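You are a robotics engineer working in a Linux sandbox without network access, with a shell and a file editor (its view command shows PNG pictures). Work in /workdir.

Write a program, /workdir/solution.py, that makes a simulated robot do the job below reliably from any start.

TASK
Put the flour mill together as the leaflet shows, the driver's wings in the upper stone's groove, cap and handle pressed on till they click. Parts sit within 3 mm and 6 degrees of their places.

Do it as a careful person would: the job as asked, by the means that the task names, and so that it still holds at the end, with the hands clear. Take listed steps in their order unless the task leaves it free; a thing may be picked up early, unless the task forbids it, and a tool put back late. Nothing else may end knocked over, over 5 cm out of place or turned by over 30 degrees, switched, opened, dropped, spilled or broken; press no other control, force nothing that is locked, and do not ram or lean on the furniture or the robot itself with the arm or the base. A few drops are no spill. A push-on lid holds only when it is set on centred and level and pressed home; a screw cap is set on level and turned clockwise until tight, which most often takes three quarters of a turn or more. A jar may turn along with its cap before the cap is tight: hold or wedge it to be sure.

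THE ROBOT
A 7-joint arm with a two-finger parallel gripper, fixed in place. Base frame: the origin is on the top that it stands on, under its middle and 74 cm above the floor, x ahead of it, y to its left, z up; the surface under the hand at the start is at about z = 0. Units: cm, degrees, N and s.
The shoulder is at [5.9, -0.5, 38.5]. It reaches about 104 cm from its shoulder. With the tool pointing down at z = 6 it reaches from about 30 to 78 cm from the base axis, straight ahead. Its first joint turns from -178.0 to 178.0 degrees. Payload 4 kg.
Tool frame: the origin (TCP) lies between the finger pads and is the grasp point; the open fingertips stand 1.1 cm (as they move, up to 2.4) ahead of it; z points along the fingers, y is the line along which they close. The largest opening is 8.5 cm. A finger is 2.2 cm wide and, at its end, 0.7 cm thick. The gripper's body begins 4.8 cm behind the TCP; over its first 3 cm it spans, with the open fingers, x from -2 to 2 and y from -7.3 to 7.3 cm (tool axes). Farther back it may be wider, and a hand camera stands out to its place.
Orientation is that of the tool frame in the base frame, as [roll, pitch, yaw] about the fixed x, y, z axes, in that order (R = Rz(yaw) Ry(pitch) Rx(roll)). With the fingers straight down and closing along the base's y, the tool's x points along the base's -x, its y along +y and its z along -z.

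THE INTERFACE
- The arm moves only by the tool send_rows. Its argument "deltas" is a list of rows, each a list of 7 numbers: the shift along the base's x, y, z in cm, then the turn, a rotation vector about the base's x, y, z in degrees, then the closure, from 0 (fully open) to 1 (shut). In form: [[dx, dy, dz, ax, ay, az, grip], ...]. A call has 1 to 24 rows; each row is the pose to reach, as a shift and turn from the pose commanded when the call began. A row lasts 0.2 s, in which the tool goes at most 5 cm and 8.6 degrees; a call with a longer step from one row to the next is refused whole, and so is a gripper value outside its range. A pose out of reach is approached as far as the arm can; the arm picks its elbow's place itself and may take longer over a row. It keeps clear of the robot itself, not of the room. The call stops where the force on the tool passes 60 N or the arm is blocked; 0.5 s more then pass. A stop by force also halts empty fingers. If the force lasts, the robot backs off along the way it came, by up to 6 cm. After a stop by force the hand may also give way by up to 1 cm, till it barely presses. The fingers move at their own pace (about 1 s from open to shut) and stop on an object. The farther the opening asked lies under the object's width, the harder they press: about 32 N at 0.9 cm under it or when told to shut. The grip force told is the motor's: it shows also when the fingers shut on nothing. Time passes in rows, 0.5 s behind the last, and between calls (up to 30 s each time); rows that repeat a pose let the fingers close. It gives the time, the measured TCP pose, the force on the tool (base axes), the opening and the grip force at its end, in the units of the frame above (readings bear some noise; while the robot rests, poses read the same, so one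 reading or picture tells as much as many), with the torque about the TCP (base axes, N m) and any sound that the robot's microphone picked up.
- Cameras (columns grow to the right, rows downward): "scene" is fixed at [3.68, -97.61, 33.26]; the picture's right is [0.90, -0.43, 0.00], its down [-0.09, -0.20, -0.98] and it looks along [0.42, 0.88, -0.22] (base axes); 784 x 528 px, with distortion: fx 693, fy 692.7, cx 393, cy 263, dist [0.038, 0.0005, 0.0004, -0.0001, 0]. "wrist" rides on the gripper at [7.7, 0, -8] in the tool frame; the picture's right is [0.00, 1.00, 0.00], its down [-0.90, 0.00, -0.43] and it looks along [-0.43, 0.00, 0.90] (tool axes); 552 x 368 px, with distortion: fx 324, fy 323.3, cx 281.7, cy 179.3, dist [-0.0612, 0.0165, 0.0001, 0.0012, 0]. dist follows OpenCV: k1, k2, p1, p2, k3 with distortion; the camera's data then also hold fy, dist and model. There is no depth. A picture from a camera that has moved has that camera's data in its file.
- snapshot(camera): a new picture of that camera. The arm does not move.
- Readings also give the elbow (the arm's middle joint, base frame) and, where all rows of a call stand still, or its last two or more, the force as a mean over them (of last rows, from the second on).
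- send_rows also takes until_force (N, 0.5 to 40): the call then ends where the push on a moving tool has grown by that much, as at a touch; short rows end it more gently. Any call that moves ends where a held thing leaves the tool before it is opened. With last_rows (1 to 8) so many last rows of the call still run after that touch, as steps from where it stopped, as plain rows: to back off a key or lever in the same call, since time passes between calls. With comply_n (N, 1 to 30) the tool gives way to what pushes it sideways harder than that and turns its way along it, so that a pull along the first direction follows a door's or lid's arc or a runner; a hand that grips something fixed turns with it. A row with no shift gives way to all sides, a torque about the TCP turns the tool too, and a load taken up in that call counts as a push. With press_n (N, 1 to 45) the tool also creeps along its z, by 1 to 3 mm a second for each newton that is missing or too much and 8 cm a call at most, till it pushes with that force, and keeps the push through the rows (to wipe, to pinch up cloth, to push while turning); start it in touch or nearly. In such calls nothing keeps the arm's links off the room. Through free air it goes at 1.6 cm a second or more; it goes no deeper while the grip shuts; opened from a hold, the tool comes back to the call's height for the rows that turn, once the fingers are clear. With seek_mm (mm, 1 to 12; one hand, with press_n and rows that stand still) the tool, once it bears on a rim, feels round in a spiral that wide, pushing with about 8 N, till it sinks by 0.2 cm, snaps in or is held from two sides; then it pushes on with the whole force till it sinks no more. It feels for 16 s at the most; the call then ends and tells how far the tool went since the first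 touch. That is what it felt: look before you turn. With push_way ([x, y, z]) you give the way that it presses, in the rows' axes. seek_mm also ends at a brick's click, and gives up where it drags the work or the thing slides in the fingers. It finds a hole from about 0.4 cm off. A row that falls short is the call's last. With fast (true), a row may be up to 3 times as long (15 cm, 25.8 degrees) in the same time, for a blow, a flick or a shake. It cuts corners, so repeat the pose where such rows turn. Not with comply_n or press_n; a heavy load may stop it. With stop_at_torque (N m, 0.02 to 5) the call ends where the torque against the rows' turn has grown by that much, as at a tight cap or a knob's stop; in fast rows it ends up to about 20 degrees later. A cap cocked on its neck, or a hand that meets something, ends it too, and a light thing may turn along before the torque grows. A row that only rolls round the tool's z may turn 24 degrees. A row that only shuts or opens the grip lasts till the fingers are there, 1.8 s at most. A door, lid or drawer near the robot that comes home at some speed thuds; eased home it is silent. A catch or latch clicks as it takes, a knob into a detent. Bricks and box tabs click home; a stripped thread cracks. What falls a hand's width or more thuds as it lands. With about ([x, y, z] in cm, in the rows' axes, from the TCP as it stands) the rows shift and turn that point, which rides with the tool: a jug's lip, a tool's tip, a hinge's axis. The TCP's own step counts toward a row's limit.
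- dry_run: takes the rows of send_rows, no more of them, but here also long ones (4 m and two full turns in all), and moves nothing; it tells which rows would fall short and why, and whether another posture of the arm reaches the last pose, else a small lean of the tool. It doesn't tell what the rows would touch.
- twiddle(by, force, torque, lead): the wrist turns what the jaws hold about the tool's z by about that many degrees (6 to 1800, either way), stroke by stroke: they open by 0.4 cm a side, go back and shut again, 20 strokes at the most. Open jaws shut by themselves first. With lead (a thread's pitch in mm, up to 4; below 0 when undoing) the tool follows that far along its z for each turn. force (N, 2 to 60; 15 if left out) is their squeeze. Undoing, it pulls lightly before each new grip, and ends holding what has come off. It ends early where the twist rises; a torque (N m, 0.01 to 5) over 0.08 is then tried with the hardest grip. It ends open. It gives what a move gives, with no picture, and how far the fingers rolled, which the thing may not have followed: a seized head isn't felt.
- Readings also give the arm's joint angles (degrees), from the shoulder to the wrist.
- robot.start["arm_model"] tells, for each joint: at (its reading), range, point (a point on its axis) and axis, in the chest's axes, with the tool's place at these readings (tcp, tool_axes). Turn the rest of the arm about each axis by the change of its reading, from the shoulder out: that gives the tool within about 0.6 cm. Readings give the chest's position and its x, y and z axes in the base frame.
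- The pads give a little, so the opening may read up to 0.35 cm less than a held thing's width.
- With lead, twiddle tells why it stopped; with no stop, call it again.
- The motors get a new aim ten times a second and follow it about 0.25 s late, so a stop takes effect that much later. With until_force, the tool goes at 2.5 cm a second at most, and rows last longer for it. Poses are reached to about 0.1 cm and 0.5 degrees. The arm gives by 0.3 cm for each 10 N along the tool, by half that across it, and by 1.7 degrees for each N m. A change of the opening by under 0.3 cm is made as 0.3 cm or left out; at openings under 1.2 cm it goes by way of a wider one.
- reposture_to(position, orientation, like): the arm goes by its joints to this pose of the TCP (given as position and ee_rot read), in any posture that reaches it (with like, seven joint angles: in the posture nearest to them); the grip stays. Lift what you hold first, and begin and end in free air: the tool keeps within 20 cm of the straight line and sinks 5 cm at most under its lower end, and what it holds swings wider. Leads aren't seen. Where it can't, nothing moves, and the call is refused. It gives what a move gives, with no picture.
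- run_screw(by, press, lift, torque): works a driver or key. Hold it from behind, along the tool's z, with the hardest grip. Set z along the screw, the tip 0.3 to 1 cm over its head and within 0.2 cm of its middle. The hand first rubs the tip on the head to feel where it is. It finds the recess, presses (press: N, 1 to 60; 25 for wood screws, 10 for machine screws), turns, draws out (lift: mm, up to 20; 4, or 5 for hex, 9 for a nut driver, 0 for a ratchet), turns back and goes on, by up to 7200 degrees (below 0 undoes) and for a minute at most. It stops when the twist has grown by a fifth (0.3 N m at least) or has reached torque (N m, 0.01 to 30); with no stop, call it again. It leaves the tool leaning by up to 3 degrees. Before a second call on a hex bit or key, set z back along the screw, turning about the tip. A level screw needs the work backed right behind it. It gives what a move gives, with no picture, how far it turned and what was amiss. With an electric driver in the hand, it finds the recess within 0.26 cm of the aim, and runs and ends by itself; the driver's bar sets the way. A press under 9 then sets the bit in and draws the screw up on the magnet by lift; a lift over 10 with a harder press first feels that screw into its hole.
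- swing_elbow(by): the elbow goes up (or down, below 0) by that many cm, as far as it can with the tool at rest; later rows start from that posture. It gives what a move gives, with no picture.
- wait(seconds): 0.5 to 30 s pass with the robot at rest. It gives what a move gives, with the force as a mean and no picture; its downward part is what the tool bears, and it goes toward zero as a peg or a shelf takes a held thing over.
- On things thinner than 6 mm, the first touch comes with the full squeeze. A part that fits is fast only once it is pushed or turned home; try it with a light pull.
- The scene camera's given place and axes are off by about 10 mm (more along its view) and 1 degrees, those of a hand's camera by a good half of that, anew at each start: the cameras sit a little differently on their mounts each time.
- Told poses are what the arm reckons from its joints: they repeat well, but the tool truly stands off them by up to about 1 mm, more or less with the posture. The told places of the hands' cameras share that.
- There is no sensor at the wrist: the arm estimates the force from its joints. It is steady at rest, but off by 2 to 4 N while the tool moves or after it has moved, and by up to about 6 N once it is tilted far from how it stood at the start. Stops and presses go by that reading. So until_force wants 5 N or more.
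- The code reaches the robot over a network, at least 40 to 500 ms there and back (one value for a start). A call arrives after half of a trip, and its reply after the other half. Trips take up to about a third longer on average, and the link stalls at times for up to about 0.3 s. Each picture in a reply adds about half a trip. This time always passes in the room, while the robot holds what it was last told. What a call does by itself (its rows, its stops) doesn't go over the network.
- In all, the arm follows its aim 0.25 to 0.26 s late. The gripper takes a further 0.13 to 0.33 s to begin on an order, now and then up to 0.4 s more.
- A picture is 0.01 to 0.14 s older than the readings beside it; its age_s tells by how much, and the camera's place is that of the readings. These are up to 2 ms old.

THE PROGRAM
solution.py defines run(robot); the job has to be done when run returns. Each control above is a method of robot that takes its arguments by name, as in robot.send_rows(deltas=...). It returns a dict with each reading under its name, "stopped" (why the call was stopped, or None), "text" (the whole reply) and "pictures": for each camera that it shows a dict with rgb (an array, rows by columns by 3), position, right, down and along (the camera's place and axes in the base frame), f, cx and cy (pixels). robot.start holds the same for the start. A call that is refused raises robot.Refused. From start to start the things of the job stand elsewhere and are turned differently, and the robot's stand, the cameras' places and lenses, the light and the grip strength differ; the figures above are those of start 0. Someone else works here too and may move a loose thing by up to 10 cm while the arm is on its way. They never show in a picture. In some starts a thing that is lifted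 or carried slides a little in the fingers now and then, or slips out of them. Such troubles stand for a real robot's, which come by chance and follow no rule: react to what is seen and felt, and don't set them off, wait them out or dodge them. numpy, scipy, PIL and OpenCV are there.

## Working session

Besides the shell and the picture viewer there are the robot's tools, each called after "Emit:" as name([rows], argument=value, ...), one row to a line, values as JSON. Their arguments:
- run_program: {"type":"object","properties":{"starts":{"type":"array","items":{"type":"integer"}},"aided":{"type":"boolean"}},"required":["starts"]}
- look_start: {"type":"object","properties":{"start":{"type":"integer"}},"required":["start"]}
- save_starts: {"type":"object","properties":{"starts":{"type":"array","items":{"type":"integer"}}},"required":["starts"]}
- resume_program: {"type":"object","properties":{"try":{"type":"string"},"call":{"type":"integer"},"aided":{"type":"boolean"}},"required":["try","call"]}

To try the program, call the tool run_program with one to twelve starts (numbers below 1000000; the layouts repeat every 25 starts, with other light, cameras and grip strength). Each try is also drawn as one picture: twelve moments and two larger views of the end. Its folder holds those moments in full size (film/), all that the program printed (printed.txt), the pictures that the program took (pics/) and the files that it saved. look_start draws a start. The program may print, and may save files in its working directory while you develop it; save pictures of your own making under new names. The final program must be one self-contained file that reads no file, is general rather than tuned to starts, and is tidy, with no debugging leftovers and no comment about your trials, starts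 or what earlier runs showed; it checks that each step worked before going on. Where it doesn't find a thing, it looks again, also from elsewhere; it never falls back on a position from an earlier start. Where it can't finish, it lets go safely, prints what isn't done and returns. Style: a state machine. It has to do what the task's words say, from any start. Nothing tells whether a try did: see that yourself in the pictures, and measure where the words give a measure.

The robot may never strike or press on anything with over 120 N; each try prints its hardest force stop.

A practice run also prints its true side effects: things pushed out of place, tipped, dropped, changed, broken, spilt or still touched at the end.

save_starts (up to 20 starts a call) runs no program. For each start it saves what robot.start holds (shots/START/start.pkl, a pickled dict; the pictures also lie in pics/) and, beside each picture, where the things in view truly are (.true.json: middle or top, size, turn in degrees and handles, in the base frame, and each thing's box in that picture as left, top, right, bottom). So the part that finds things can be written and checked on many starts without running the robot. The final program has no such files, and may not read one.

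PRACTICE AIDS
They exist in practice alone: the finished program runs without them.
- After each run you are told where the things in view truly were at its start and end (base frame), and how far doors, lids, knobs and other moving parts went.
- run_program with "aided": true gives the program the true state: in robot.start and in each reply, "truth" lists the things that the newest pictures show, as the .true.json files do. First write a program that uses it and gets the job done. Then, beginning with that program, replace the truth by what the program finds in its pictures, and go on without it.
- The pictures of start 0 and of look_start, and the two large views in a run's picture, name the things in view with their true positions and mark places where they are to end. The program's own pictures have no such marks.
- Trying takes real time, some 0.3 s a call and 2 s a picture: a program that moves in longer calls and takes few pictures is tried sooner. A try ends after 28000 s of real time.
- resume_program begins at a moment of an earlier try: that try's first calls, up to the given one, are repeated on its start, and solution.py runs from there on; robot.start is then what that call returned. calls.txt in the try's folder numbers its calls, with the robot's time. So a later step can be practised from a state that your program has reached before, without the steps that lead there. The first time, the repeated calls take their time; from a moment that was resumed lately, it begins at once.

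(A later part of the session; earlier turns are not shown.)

```bash
cd /workdir && ls -la . src dev runs && wc -l src/*.py dev/*.py
```

```text
.:
total 128
drwxr-xr-x  9 agent agent  4096 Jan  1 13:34 .
drwxr-xr-x 22 root  root   4096 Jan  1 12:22 ..
drwxr-xr-x  2 agent agent  4096 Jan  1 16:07 dev
drwxr-xr-x  2 agent agent  4096 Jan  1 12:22 pics
drwxr-xr-x 32 agent agent  4096 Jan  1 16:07 runs
drwxr-xr-x 15 agent agent  4096 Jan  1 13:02 shots
-rw-r--r--  1 agent agent 88294 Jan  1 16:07 solution.py
drwxr-xr-x  2 agent agent  4096 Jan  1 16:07 src
drwxr-xr-x  3 agent agent  4096 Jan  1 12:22 start0
drwxr-xr-x  2 agent agent  4096 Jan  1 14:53 tmp

dev:
total 144
drwxr-xr-x 2 agent agent 4096 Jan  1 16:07 .
drwxr-xr-x 9 agent agent 4096 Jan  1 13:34 ..
-rw-r--r-- 1 agent agent 4696 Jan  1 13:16 base0.py
-rwxr-xr-x 1 agent agent  258 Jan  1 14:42 build.sh
-rw-r--r-- 1 agent agent 1036 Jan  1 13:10 ex1.py
-rw-r--r-- 1 agent agent 2457 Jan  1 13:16 ex2.py
-rw-r--r-- 1 agent agent 2139 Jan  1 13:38 ex3.py
-rw-r--r-- 1 agent agent  330 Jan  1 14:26 ex4.py
-rw-r--r-- 1 agent agent  888 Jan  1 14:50 ex5.py
-rw-r--r-- 1 agent agent 1378 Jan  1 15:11 ex6.py
-rw-r--r-- 1 agent agent  149 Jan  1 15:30 ex7.py
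-rwxr-xr-x 1 agent agent  278 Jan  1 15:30 lg.sh
-rw-r--r-- 1 agent agent 1545 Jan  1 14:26 lib.py
-rw-r--r-- 1 agent agent  276 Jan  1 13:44 m1.py
-rw-r--r-- 1 agent agent  742 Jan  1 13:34 measure.py
-rw-r--r-- 1 agent agent 5720 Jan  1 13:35 measure2.py
-rw-r--r-- 1 agent agent 2693 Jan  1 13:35 models0.py
-rw-r--r-- 1 agent agent  682 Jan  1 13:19 mont.py
-rw-r--r-- 1 agent agent  530 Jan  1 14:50 ov.py
-rw-r--r-- 1 agent agent 4943 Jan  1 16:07 rec.py
-rw-r--r-- 1 agent agent  326 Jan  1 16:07 sub.py
-rw-r--r-- 1 agent agent  475 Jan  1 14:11 t1.py
-rw-r--r-- 1 agent agent 1311 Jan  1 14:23 t10.py
-rw-r--r-- 1 agent agent  622 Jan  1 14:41 t11.py
-rw-r--r-- 1 agent agent 1498 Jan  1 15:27 t12.py
-rw-r--r-- 1 agent agent 1064 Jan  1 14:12 t2.py
-rw-r--r-- 1 agent agent  525 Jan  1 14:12 t3.py
-rw-r--r-- 1 agent agent 1536 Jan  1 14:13 t4.py
-rw-r--r-- 1 agent agent 1751 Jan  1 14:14 t5.py
-rw-r--r-- 1 agent agent 2029 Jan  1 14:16 t6.py
-rw-r--r-- 1 agent agent  661 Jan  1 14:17 t7.py
-rw-r--r-- 1 agent agent  844 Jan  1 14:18 t8.py
-rw-r--r-- 1 agent agent 1155 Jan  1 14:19 t9.py

runs:
total 128
drwxr-xr-x 32 agent agent 4096 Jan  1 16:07 .
drwxr-xr-x  9 agent agent 4096 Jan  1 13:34 ..
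drwxr-xr-x  3 agent agent 4096 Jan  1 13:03 002_start1
drwxr-xr-x  4 agent agent 4096 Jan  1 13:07 003_start3
drwxr-xr-x  4 agent agent 4096 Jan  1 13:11 004_start3
drwxr-xr-x  4 agent agent 4096 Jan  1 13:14 005_start2
drwxr-xr-x  4 agent agent 4096 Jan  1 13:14 005_start5
drwxr-xr-x  4 agent agent 4096 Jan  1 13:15 006_start2
drwxr-xr-x  4 agent agent 4096 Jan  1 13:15 006_start5
drwxr-xr-x  4 agent agent 4096 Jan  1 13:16 007_start2
drwxr-xr-x  4 agent agent 4096 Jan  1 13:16 007_start5
drwxr-xr-x  4 agent agent 4096 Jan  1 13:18 008_start2
drwxr-xr-x  4 agent agent 4096 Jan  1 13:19 008_start5
drwxr-xr-x  4 agent agent 4096 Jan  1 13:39 009_start0
drwxr-xr-x  4 agent agent 4096 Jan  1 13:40 009_start1
drwxr-xr-x  4 agent agent 4096 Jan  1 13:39 009_start11
drwxr-xr-x  4 agent agent 4096 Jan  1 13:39 009_start2
drwxr-xr-x  4 agent agent 4096 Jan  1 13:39 009_start3
drwxr-xr-x  4 agent agent 4096 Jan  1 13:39 009_start4
drwxr-xr-x  4 agent agent 4096 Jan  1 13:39 009_start6
drwxr-xr-x  4 agent agent 4096 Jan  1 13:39 009_start7
drwxr-xr-x  4 agent agent 4096 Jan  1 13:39 009_start8
drwxr-xr-x  4 agent agent 4096 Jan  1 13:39 009_start9
drwxr-xr-x  4 agent agent 4096 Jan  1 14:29 010_start0
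drwxr-xr-x  4 agent agent 4096 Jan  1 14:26 010_start3
drwxr-xr-x  4 agent agent 4096 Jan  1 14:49 011_start0
drwxr-xr-x  4 agent agent 4096 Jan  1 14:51 012_start2
drwxr-xr-x  4 agent agent 4096 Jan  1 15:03 013_start2
drwxr-xr-x  4 agent agent 4096 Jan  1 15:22 014_start2
drwxr-xr-x  4 agent agent 4096 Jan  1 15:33 015_start2
drwxr-xr-x  4 agent agent 4096 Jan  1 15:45 016_start2
drwxr-xr-x  4 agent agent 4096 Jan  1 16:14 017_start2

src:
total 112
drwxr-xr-x 2 agent agent  4096 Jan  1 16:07 .
drwxr-xr-x 9 agent agent  4096 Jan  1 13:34 ..
-rw-r--r-- 1 agent agent  2332 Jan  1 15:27 a_math.py
-rw-r--r-- 1 agent agent  4115 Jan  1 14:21 b_shape.py
-rw-r--r-- 1 agent agent  6966 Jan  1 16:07 c_parts.py
-rw-r--r-- 1 agent agent 10392 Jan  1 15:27 d_view.py
-rw-r--r-- 1 agent agent  3117 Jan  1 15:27 e_fit.py
-rw-r--r-- 1 agent agent  5323 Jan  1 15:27 f_kin.py
-rw-r--r-- 1 agent agent 10070 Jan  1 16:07 g_find.py
-rw-r--r-- 1 agent agent  2965 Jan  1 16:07 h_world.py
-rw-r--r-- 1 agent agent  8630 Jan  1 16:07 i_plan.py
-rw-r--r-- 1 agent agent  3726 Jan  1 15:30 j_arm.py
-rw-r--r-- 1 agent agent 10381 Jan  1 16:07 k_eyes.py
-rw-r--r-- 1 agent agent 15300 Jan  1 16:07 n_job.py
    91 src/a_math.py
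    89 src/b_shape.py
   140 src/c_parts.py
   216 src/d_view.py
    60 src/e_fit.py
   121 src/f_kin.py
   187 src/g_find.py
    61 src/h_world.py
   176 src/i_plan.py
    79 src/j_arm.py
   205 src/k_eyes.py
   313 src/n_job.py
    92 dev/base0.py
    28 dev/ex1.py
    47 dev/ex2.py
    34 dev/ex3.py
     7 dev/ex4.py
    12 dev/ex5.py
    23 dev/ex6.py
     3 dev/ex7.py
    24 dev/lib.py
     5 dev/m1.py
    13 dev/measure.py
    91 dev/measure2.py
    23 dev/models0.py
    11 dev/mont.py
     5 dev/ov.py
    66 dev/rec.py
     8 dev/sub.py
     8 dev/t1.py
    19 dev/t10.py
     8 dev/t11.py
    20 dev/t12.py
    22 dev/t2.py
    11 dev/t3.py
    26 dev/t4.py
    31 dev/t5.py
    31 dev/t6.py
    11 dev/t7.py
    15 dev/t8.py
    21 dev/t9.py
  2453 total
```

```bash
cd /workdir && cat src/a_math.py src/b_shape.py src/c_parts.py src/d_view.py
```

```text
import copy
import math
from collections import namedtuple
from functools import cached_property, lru_cache
from itertools import product

import cv2
import numpy as np
from scipy.linalg import block_diag
from scipy.spatial.transform import Rotation

# ----------------------------------------------------------------------------
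# Poses: 4 x 4 matrices, in cm and degrees
# ----------------------------------------------------------------------------

X, Y, Z = np.eye(3)


def unit(v):
    v = np.asarray(v, float)
    return v / np.maximum(np.linalg.norm(v, axis=-1, keepdims=True), 1e-12)


def pose(place=(0, 0, 0), axes=None):
    out = np.eye(4)
    out[:3, 3] = place
    if axes is not None:
        out[:3, :3] = axes
    return out


def shift(x=0.0, y=0.0, z=0.0):
    return pose((x, y, z))


def turn(x=0.0, y=0.0, z=0.0):
    """The turn by a rotation vector."""
    return pose(axes=cv2.Rodrigues(np.radians([float(x), float(y), float(z)]))[0])


def inverse(a):
    return pose(-a[:3, :3].T @ a[:3, 3], a[:3, :3].T)


def apply(a, points):
    return np.asarray(points, float) @ a[:3, :3].T + a[:3, 3]


def rotvec(a):
    return Rotation.from_matrix(a[:3, :3]).as_rotvec(degrees=True)


def nudged(a, step, about=None):
    """The pose a, turned by step[3:] about a point (its origin) and shifted by step[:3]."""
    about = a[:3, 3] if about is None else np.asarray(about, float)
    return pose(about + step[:3]) @ turn(*step[3:]) @ pose(-about) @ a


def change(a, b):
    """The step that takes the pose a to the pose b."""
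    return np.r_[b[:3, 3] - a[:3, 3], rotvec(b @ inverse(a))]


def angle(u, v):
    return math.degrees(math.acos(max(-1.0, min(1.0, np.dot(u, v) / math.sqrt(np.dot(u, u) * np.dot(v, v) + 1e-24)))))


def heading(v):
    return math.degrees(math.atan2(v[1], v[0]))


def wrap(degrees, period=360.0):
    return (degrees + period / 2) % period - period / 2


def swing(u, v):
    """The least turn that takes the direction u to v."""
    return turn(*(unit(np.cross(u, v)) * angle(u, v)))


def apart(a, b):
    """How far two poses are from each other, with ten degrees for a centimetre."""
    return np.linalg.norm(change(a, b) * (1, 1, 1, 0.1, 0.1, 0.1))


def between(a, b, share):
    return nudged(a, change(a, b) * share)


def raised(a, height):
    return shift(z=height) @ a


# ----------------------------------------------------------------------------
# Shapes
# ----------------------------------------------------------------------------

class Shape:
    """A body made of flat four-cornered faces, with the edges between them."""

    def __init__(self, corners, faces, stuff, edges, sides, marks):
        self.corners, self.faces, self.stuff = corners, faces, stuff
        self.edges, self.sides, self.marks = edges, sides, marks
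        quads = corners[faces]
        across = np.cross(quads[:, 2] - quads[:, 0], quads[:, 3] - quads[:, 1])
        self.areas = np.linalg.norm(across, axis=1) / 2
        self.normals = unit(across)
        self.centres = quads.mean(1)
        self.offsets = (self.normals * self.centres).sum(1)
        bend = (self.normals[sides[:, 0]] * self.normals[sides[:, 1]]).sum(1)
        self.sharp = (bend < 0.88) & marks
        self.middle = (corners.min(0) + corners.max(0)) / 2
        self.radius = np.linalg.norm(corners - self.middle, axis=1).max()

    def __add__(self, other):
        corners, faces = len(self.corners), len(self.faces)
        return Shape(np.vstack([self.corners, other.corners]),
                     np.vstack([self.faces, other.faces + corners]),
                     np.r_[self.stuff, other.stuff],
                     np.vstack([self.edges, other.edges + corners]),
                     np.vstack([self.sides, other.sides + faces]),
                     np.r_[self.marks, other.marks])

    def moved(self, by):
        return Shape(apply(by, self.corners), self.faces, self.stuff, self.edges, self.sides, self.marks)

    def scatter(self, count):
        """Points spread evenly over the surface."""
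        k = np.arange(count) + 0.5
        face = np.searchsorted(np.cumsum(self.areas) / self.areas.sum(), k / count)
        u, v = (k * 0.7548777 % 1)[:, None], (k * 0.5698403 % 1)[:, None]
        q = self.corners[self.faces[face]]
        return (q[:, 0] * (1 - u) + q[:, 1] * u) * (1 - v) + (q[:, 3] * (1 - u) + q[:, 2] * u) * v

    @cached_property
    def specks(self):
        return self.scatter(30)

    @cached_property
    def cloud(self):
        """Points on the surface and the edges, close enough to keep a finger out."""
        spacing = max(0.3, math.sqrt(self.areas.sum() / 1500))
        rims = [np.linspace(a, b, 2 + int(np.linalg.norm(b - a) / spacing))
                for a, b in self.corners[self.edges[self.sharp]]]
        return np.unique(np.vstack([self.scatter(int(self.areas.sum() / spacing ** 2))] + rims).round(2), axis=0)


def sweep(outline, profile, stuff, plain=()):
    """A closed profile of (scale, z) pairs, swept round an outline. Rings in plain show no edge."""
    n, m = len(outline), len(profile)
    corners = np.array([(x * r, y * r, z) for r, z in profile for x, y in outline], float)
    i, j = (a.ravel() for a in np.mgrid[:m, :n])
    here, beside, above = i * n + j, i * n + (j + 1) % n, (i + 1) % m * n + j
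    faces = np.c_[here, beside, (i + 1) % m * n + (j + 1) % n, above]
    edges = np.r_[np.c_[here, beside], np.c_[here, above]]
    sides = np.r_[np.c_[here, (i - 1) % m * n + j], np.c_[here, i * n + (j - 1) % n]]
    radii = np.array([r for r, _ in profile])
    real = np.r_[radii[i] > 0, radii[i] + radii[(i + 1) % m] > 0]
    marks = np.r_[~np.isin(i, plain), np.ones(n * m, bool)]
    return Shape(corners, faces, np.full(n * m, stuff), edges[real], sides[real], marks[real])


def lathe(profile, stuff, count=32, plain=()):
    """A turned body; its profile of (radius, z) goes up on the outside."""
    turns = np.arange(count) * 2 * math.pi / count
    return sweep(np.c_[np.cos(turns), np.sin(turns)], profile, stuff, plain)


def disc(radius, low, high, stuff):
    return lathe([(0, low), (radius, low), (radius, high), (0, high)], stuff, 24)


def box(xs, ys, zs, stuff):
    a, b = (xs[1] - xs[0]) / 2, (ys[1] - ys[0]) / 2
    body = sweep([(a, -b), (a, b), (-a, b), (-a, -b)], [(0, zs[0]), (1, zs[0]), (1, zs[1]), (0, zs[1])], stuff)
    return body.moved(shift(xs[0] + a, ys[0] + b))


def both(size):
    return -size / 2, size / 2


# ----------------------------------------------------------------------------
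# The kit. Each part's origin is on its axis, at its foot, as it sits in the mill.
# The mill's frame: origin under the bush, x to the right, the drawer at -y.
# ----------------------------------------------------------------------------

WOOD, OAK, PINE, TIMBER, STEEL, MIRROR, IRON, SHADE, COPPER, BRASS, GRANITE, SANDSTONE, PAPER = range(13)
PRINT = 0.01

DECK, BUSH_TOP, FRONT, SILL = 6.2, 7.0, -9.5, 0.7
STONE, GROOVE = 2.2, 0.6
SPINDLE_LENGTH, SHOULDER = 15.5, 14.25
PIN_AT, PIN_TOP = 8.2, 2.9
BOARD = 1.0


def housing_shape():
    bush = lathe([(0.75, DECK), (1.7, DECK), (1.7, 6.58), (1.4, BUSH_TOP), (0.75, BUSH_TOP)], STEEL)
    return (box(both(17), (FRONT, 7), (SILL, DECK), OAK) + box(both(17), (FRONT, 7), (0, SILL), SHADE) + bush
            + box(both(2.8), (-5.2, -4.2), (DECK, DECK + PRINT), SHADE)
            + box(both(5.65), (FRONT - PRINT, FRONT), (SILL, 4.25), SHADE))


def stone_shape(stuff):
    return lathe([(1.8, 0), (5, 0), (5, STONE), (1.8, STONE)], stuff, 48)


def runner_shape():
    stone = stone_shape(SANDSTONE)
    for ring in stone.corners.reshape(4, 48, 3):
        wall = math.asin(0.45 / ring[0, 0])
        half = np.r_[-0.98 * wall, 0.98 * wall, np.linspace(wall, math.pi - wall, 22)]
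        ring[:, :2] = ring[0, 0] * np.c_[np.r_[np.cos(half), -np.cos(half)], np.r_[np.sin(half), -np.sin(half)]]
        ring[[0, 1, 24, 25], 2] = min(ring[0, 2], STONE - GROOVE)
    stone.stuff.reshape(4, 48)[2, [47, 0, 1, 23, 24, 25]] = SHADE
    stone.marks &= (stone.stuff[stone.sides] != SHADE).any(1)
    return stone.moved(np.eye(4))


def spindle_shape():
    return (lathe([(0, 0), (0.3, 0), (0.5, 0.3), (0.5, 6), (0, 6)], MIRROR, 16)
            + box(both(0.87), both(0.87), (6, SHOULDER), MIRROR)
            + lathe([(0, SHOULDER), (0.35, SHOULDER), (0.35, 15.27), (0.22, SPINDLE_LENGTH), (0, SPINDLE_LENGTH)],
                    STEEL, 16))


def driver_shape():
    return (disc(1.18, 0, 2.4, IRON) + box(both(7.2), both(0.79), (0.2, 0.8), IRON)
            + box(both(0.93), both(0.93), (2.4, 2.4 + PRINT), MIRROR))


def hopper_shape():
    return lathe([(5.1, 0), (5.3, 0), (5.3, 0.6), (5.85, 0.6), (5.85, 0.8), (2.5, 0.81), (5, 3.3), (5, 4.6),
                  (4.7, 4.6), (4.7, 3.32), (1.98, 0.78), (1.98, 0.6), (5.1, 0.6)], COPPER, 40)


def bar_shape():
    foot = box((5.33, 5.7), both(1.75), (0, 0.7), IRON)
    return (box(both(11.4), both(2.2), (0.7, 1.7), IRON) + disc(0.71, 1.7, 1.7 + PRINT, MIRROR)
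            + foot + foot.moved(turn(z=180)))


def crank_shape():
    pin = lathe([(0, 0.8), (0.39, 0.8), (0.39, 2.6), (0.26, PIN_TOP), (0, PIN_TOP)], STEEL, 16)
    return (disc(1.17, 0, 1.58, STEEL) + box((0.6, 9.2), both(1.55), (0, 0.8), STEEL) + pin.moved(shift(PIN_AT))
            + box(both(0.93), both(0.93), (1.58, 1.58 + PRINT), MIRROR))


def drawer_shape():
    walls = sweep([(1, -1), (1, 1), (-1, 1), (-1, -1)],
                  [(0, 0), (1, 0), (1, 3.17), (0.5, 3.17), (0.5, 0.4), (0, 0.4)], WOOD)
    side, inner = np.sign(walls.corners[:, :2]), np.abs(walls.corners[:, :1]) < 1
    walls.corners[:, :2] = side * (np.array([2.8, 3.9]) - inner * np.where(side < 0, [0.38, PRINT], 0.38))
    knob = lathe([(0, 0.56), (0.48, 0.56), (0.48, 1.3), (0.88, 1.3), (0.88, 2.1), (0.7, 2.3), (0, 2.3)], IRON, 20)
    return (walls.moved(shift(y=3.9)) + box(both(6.6), (-0.56, 0), (0, 3.68), WOOD)
            + knob.moved(shift(z=2) @ turn(x=90)))


def cap_shape():
    return lathe([(0, 0), (1.09, 0), (1.09, 1.35), (0.99, 1.66), (0.57, 2), (0, 2)], BRASS, plain=(2, 3, 4))


def handle_shape():
    return lathe([(0, 0), (1, 0), (1.1, 2.12), (1.3, 3.4), (1.2, 4.2), (0.74, 4.6), (0, 4.6)], WOOD, plain=(2, 3, 4, 5))


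def leaflet_shape():
    sheet = box(both(42), (0, 0.3), (0, 30.2), PAPER).moved(shift(0, -9.4, 0.4) @ turn(x=-30))
    return sheet + box(both(42), both(19.3), (0, 0.3), PAPER)


def pinch(centre, width, about=0, cost=0.0):
    """A place for the pads: they close along y through the centre, turned about the part's axis."""
    return turn(z=about) @ pose(centre), width, cost


class Part:
    """A thing's shape, the turn after which it looks the same (0: round), and the rolls at which it can lie."""

    def __init__(self, shape, period, rolls=(0,), pinches=()):
        self.shape, self.period, self.pinches = shape, period, pinches
        self.turns = [turn(z=yaw) for yaw in range(0, 360, period or 15)]
        self.rests = []
        for roll in rolls:
            rolled = turn(x=roll) @ pose(-shape.middle)
            self.rests.append(shift(z=-apply(rolled, shape.corners)[:, 2].min()) @ rolled)


PARTS = {
    "housing": Part(housing_shape(), 360),
    "bed stone": Part(stone_shape(GRANITE), 0, (0,), [pinch((0, 3.21, 1.8), 3.58)]),
    "runner stone": Part(runner_shape(), 180, (0,), [pinch((0, 3.21, 1.8), 3.58, about, abs(about) / 100)
                                                     for about in range(-45, 46, 15)]),
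    "spindle": Part(spindle_shape(), 90, (0, 90), [pinch((0, 0, 12.6), 0.87), pinch((0, 0, 9), 0.87, cost=1)]),
    "driver": Part(driver_shape(), 180, (0, 90, 180), [pinch((0, 0, 2.1), 2.36, about, abs(about) / 100)
                                                       for about in range(-45, 46, 15)]),
    "spring": Part(lathe([(0.81, 0), (0.97, 0), (0.97, 3.17), (0.81, 3.17)], STEEL, 24), 0, (0, 90),
                   [pinch((0, 0, 2.7), 2.06)]),
    "hoop": Part(lathe([(5.39, 0), (5.85, 0), (5.85, 5.4), (5.39, 5.4)], WOOD, 48), 0, (0, 90),
                 [pinch((0, 5.56, 5.2), 0.58)]),
    "hopper": Part(hopper_shape(), 0, (0, 103, 180), [pinch((0, 4.78, 4.35), 0.44)]),
    "bar": Part(bar_shape(), 180, (0, 90, 180), [pinch((0, 0, 1.5), 2.2), pinch((2.5, 0, 1.5), 2.2, cost=1)]),
    "crank": Part(crank_shape(), 360, (0, 90, -90, 140, -140),
                  [pinch((0, 0, 1.2), 2.34, about, abs(about) / 100) for about in range(-45, 46, 15)]
                  + [pinch((2.9, 0, 0.7), 1.55, cost=1.5), (shift(3.3, 0, 0.4) @ turn(x=90), 0.8, 0.5),
                     (shift(PIN_AT, 0, 1.9) @ turn(z=90), 0.78, 2.0), (shift(0, 0, 1.3) @ turn(z=90), 2.34, 2.0)]),
    "cap": Part(cap_shape(), 0, (0, 90, 180), [pinch((0, 0, 1.4), 2.18)]),
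    "handle": Part(handle_shape(), 0, (0, 85, 180), [pinch((0, 0, 3.7), 2.6)]),
    "drawer": Part(drawer_shape(), 360, (0, 180), [(shift(0, 1.45, 2.2) @ turn(z=90), 5.6, 0.0)]),
    "board": Part(box(both(28), both(30), (0, BOARD), PINE), 180),
    "leaflet": Part(leaflet_shape(), 360),
}

# A board carries a socket, in which the spindle stands, and a peg.
SOCKET_AT = shift(6, 11, BOARD)
FITTINGS = (lathe([(0.6, 0), (1.3, 0), (1.3, 2.8), (0.6, 2.8)], MIRROR, 24)
            + disc(0.45, 0, 1.5, MIRROR).moved(shift(-2, -7)))
ROBOT_STAND = (box(both(24), (-12, 22.5), (0, 10), IRON) + disc(4, 10, 80, IRON).moved(shift(-3, 17.5))
               + disc(7, 10, 45, IRON).moved(shift(2)))


# ----------------------------------------------------------------------------
# Pictures, and fitting shapes to their edges
# ----------------------------------------------------------------------------

# Each material's ranges of lightness, warmth and tint (against the table's) and of roughness.
ANY = (-9, 9)
LOOKS = {
    WOOD: ((-1.6, -0.12), (0.09, 0.5), (-0.15, 0.2), ANY),
    OAK: (ANY, (0.06, 0.4), (-0.15, 0.2), ANY),
    PINE: ((-0.5, 9), (-0.3, -0.08), (-0.1, 0.07), (-9, -3.6)),
    TIMBER: (ANY, (-0.27, 9), ANY, ANY),
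    STEEL: ((-0.6, 9), (-9, -0.3), ANY, ANY),
    IRON: ((-9, -0.42), (-9, -0.15), ANY, ANY),
    SHADE: ((-9, -0.45), ANY, ANY, ANY),
    COPPER: (ANY, (0.38, 9), (0.0, 9), ANY),
    BRASS: (ANY, (0.0, 9), (-9, -0.17), ANY),
    GRANITE: (ANY, (-9, -0.36), ANY, (-3.4, 9)),
    SANDSTONE: (ANY, (-0.37, -0.1), ANY, (-3.5, 9)),
    PAPER: ((-0.5, 9), (-9, -0.3), ANY, ANY),
}
SOFTNESS = (0.25, 0.1, 0.1, 0.5)
BEARINGS = 8


def colours(rgb):
    """Each pixel's lightness, warmth, tint and roughness."""
    red, green, blue = cv2.split(np.log(cv2.GaussianBlur(rgb, (0, 0), 1.0) + 8))
    grey = np.log(rgb.mean(2) + 8)
    grain = np.abs(cv2.GaussianBlur(grey, (0, 0), 0.7) - cv2.GaussianBlur(grey, (0, 0), 1.6))
    rough = cv2.GaussianBlur(np.log(cv2.medianBlur(grain, 5) + 0.004), (0, 0), 1.5)
    return cv2.merge([(red + green + blue) / 3, red - blue, red + blue - 2 * green, rough])


def table_colour(views):
    seen = np.concatenate([colours(view.rgb)[::4, ::4].reshape(-1, 4) for view in views])
    return np.median(seen[seen[:, 1] > min(0.45, np.percentile(seen[:, 1], 85))], axis=0) * (1, 1, 1, 0)


class View:
    """One picture of the hand camera, with what is known to stand in its way."""

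    def __init__(self, picture, tool, mount, table):
        self.rgb = np.asarray(picture["rgb"], np.float32)[:, :, :3]
        self.size = np.array(self.rgb.shape[1::-1])
        self.focal = np.array([picture["f"], picture.get("fy", picture["f"])], float)
        self.centre = np.array([picture["cx"], picture["cy"]], float)
        self.lens = np.asarray(picture.get("dist", np.zeros(5)), float)
        self.tool, self.table = tool, table
        self.screens = []
        self.mounted(mount)
        red, green, blue = cv2.split(self.rgb)
        self.tones = cv2.merge([(red + green + blue) / 3, (red - blue) * 0.9, (red + blue - 2 * green) * 0.9])

    def mounted(self, mount):
        self.camera = self.tool @ mount
        self.from_base = inverse(self.camera)
        self.eye = self.camera[:3, 3]

    def taken_from(self, tool):
        """The same picture as if the hand had stood elsewhere, which is true of what it holds."""
        twin = copy.copy(self)
        twin.edges, twin.materials, twin.tool = self.edges, self.materials, tool
        twin.mounted(inverse(self.tool) @ self.camera)
        twin.screens = [(self.hand[0], tool)]
        return twin

    @cached_property
    def materials(self):
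        """For each pixel and material, from 0 to 100: how like it the pixel looks."""
        features = cv2.split((colours(self.rgb) - self.table).astype(np.float32))
        out = np.zeros(self.rgb.shape[:2] + (PAPER + 1,), np.int8)
        for stuff, ranges in LOOKS.items():
            like = 100.0
            for value, (low, high), soft in zip(features, ranges, SOFTNESS):
                like = like * np.clip(np.minimum(value - low, high - value) / soft + 0.5, 0, 1)
            out[..., stuff] = cv2.GaussianBlur(like, (0, 0), 0.8)
        return out

    @cached_property
    def edges(self):
        """For each pixel and bearing, from 0 to 100: how plainly an edge runs by it, across that bearing."""
        tones = cv2.GaussianBlur(self.tones, (0, 0), 0.9)
        gain = np.sqrt(140 / (tones[..., 0] + 20))
        right, down = (cv2.Sobel(tones, cv2.CV_32F, *way, scale=1 / 8) for way in ((1, 0), (0, 1)))
        busy = cv2.GaussianBlur(np.sqrt((right ** 2 + down ** 2).sum(2)) * gain, (0, 0), 5)
        out = np.zeros(self.rgb.shape[:2] + (BEARINGS,), np.int8)
        x, y = np.meshgrid(np.arange(-5, 6), np.arange(-5, 6))
        for k in range(BEARINGS):
            c, s = math.cos(k * math.pi / BEARINGS), math.sin(k * math.pi / BEARINGS)
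            stroke = np.exp(-(x * c + y * s) ** 2 / 0.5 - (y * c - x * s) ** 2 / 12)
            over, along = (np.sqrt((cv2.filter2D(slope, -1, stroke / stroke.sum()) ** 2).sum(2))
                           for slope in (right * c + down * s, down * c - right * s))
            strength = np.maximum(over - along, 0) * gain
            out[..., k] = 100 * strength ** 2 / (strength ** 2 + (1.5 + 0.6 * busy) ** 2)
        return out

    def read(self, maps, pixels, layer):
        x, y = np.moveaxis(np.clip(pixels + 0.5, 0, self.size - 1).astype(int), -1, 0)
        return maps[y, x, layer] / 100

    def pixels(self, points):
        p = apply(self.from_base, points)
        depth = np.maximum(p[..., 2], 0.5)
        x, y = np.clip(p[..., 0] / depth, -1.5, 1.5), np.clip(p[..., 1] / depth, -1.5, 1.5)
        k1, k2, p1, p2, k3 = self.lens
        rr = x * x + y * y
        gain = 1 + rr * (k1 + rr * (k2 + rr * k3))
        bent = np.stack([x * gain + 2 * p1 * x * y + p2 * (rr + 2 * x * x),
                         y * gain + p1 * (rr + 2 * y * y) + 2 * p2 * x * y], -1)
        return bent * self.focal + self.centre

    def scale(self, point):
        """Pixels to the centimetre at a point."""
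        return self.focal[0] / np.linalg.norm(self.eye - point)

    def framed(self, pixels, margin=3):
        return ((pixels > margin) & (pixels < self.size - 1 - margin)).all(-1)

    def open_to(self, points):
        """Which points are in the picture and not behind the fingers or other known things."""
        seen = self.framed(self.pixels(points))
        for shape, at in self.screens:
            local = inverse(at)
            seen[seen] = ~hidden(shape, apply(local, self.eye), apply(local, points[seen]))
        return seen


def hidden(shape, eye, points, slack=0.06):
    """Which points lie behind the shape, seen from the eye."""
    out = np.zeros(len(points), bool)
    rays = points - eye
    reach = np.linalg.norm(rays, axis=1)
    rays = rays / reach[:, None]
    near = np.linalg.norm(np.cross(rays, shape.middle - eye), axis=1) < shape.radius
    if not near.any():
        return out
    height = shape.normals @ eye - shape.offsets
    front = (height > 1e-6) & (shape.areas > 1e-9)
    quads = shape.corners[shape.faces[front]] - eye
    rays32 = rays[near].astype(np.float32)
    hit = rays32 @ -shape.normals[front].T.astype(np.float32) * (reach[near, None] - slack) > height[front]
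    for k in range(4):
        wall = unit(np.cross(quads[:, k], quads[:, (k + 1) % 4]))
        hit &= rays32 @ wall.T.astype(np.float32) <= -1e-6 * np.abs(wall).sum(1)
    out[near] = hit.any(1)
    return out


def sample(image, pixels):
    flat = np.ascontiguousarray(pixels, np.float32).reshape(len(pixels), -1, 2)
    taken = cv2.remap(image, flat, None, cv2.INTER_LINEAR, borderMode=cv2.BORDER_REPLICATE)
    return taken.reshape(pixels.shape[:-1] + image.shape[2:])


def outline(shape, at, view, spacing=3.0):
    """Points on the edges that the view should show: places, directions, faces, and which are on a contour."""
    eye = apply(inverse(at), view.eye)
    facing = (shape.normals @ eye > shape.offsets)[shape.sides]
    shown = np.flatnonzero((facing[:, 0] != facing[:, 1]) | (shape.sharp & facing.any(1)))
    ends = shape.corners[shape.edges[shown]]
    pixels = view.pixels(apply(at, ends))
    lengths = np.minimum(np.linalg.norm(pixels[:, 1] - pixels[:, 0], axis=1), 600) + 1e-9
    total = np.cumsum(lengths)
    along = np.arange(spacing / 2, total[-1], spacing)
    edge = np.searchsorted(total, along)
    share = 1 - (total[edge] - along) / lengths[edge]
    ways = ends[edge, 1] - ends[edge, 0]
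    points = ends[edge, 0] + ways * share[:, None]
    keep = view.open_to(apply(at, points))
    keep[keep] = ~hidden(shape, eye, points[keep])
    edge = shown[edge[keep]]
    face = shape.sides[edge, (shape.areas[shape.sides[edge]] * facing[edge]).argmax(1)]
    return apply(at, points[keep]), unit(ways[keep]) @ at[:3, :3].T, face, ~facing[edge].all(1)


def across(view, points, ways):
    """The pixels of edge points and the picture's directions across the edges there."""
    pixels = view.pixels(points)
    along = unit(view.pixels(points + 0.05 * ways) - pixels)
    return pixels, np.c_[along[:, 1], -along[:, 0]]


def contrast(view, pixels, normals, reach, blend):
    """How sharply the picture changes at steps of half a pixel across each edge point."""
    steps = np.arange(-reach - 1, reach + 1.01, 0.5)
    sideways = np.arange(-blend, blend + 0.01, 1.0)
    tangents = np.c_[-normals[:, 1], normals[:, 0]]
    grid = (pixels[:, None, None] + steps[:, None, None] * normals[:, None, None]
            + sideways[:, None] * tangents[:, None, None])
    tones = sample(view.tones, grid).mean(2)
    slope = (tones[:, 4:] - tones[:, :-4] + tones[:, 3:-1] - tones[:, 1:-3]) / 3
    level = (tones[:, 4:, 0] + tones[:, :-4, 0]) / 2
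    return steps[2:-2], np.linalg.norm(slope, axis=2) * np.sqrt(140 / (level + 20))


def pulls(view, pixels, normals, spread, blend):
    """For each edge point, the way to the picture's likeliest edge near it, and the trust in that."""
    steps, strength = contrast(view, pixels, normals, math.ceil(2.5 * spread) + 1, blend)
    left, here, right = strength[:, :-2], strength[:, 1:-1], strength[:, 2:]
    peak = (here >= left) & (here > right)
    places = steps[1:-1] + 0.25 * (left - right) / np.minimum(left + right - 2 * here, -1e-6) * peak
    odds = peak * here ** 3 / (here ** 2.5 + 5.0 ** 2.5) * np.exp(-0.5 * (places / spread) ** 2)
    total = odds.sum(1) + 1e-9
    mean = (odds * places).sum(1) / total
    scatter = (odds * (places - mean[:, None]) ** 2).sum(1) / total
    return mean, total / (total + 1.0) / (1 + 4 * scatter / spread ** 2)


def slopes(view, points, normals, about):
    """How each edge point moves across its edge for a step of its body (cm and degrees)."""
    local = apply(view.from_base, points)
    scaled = normals * view.focal
    push = np.c_[scaled, -(scaled * local[:, :2]).sum(1) / local[:, 2]] / local[:, 2:] @ view.camera[:3, :3].T
    return np.c_[push, np.radians(np.cross(points - about, push))]
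```

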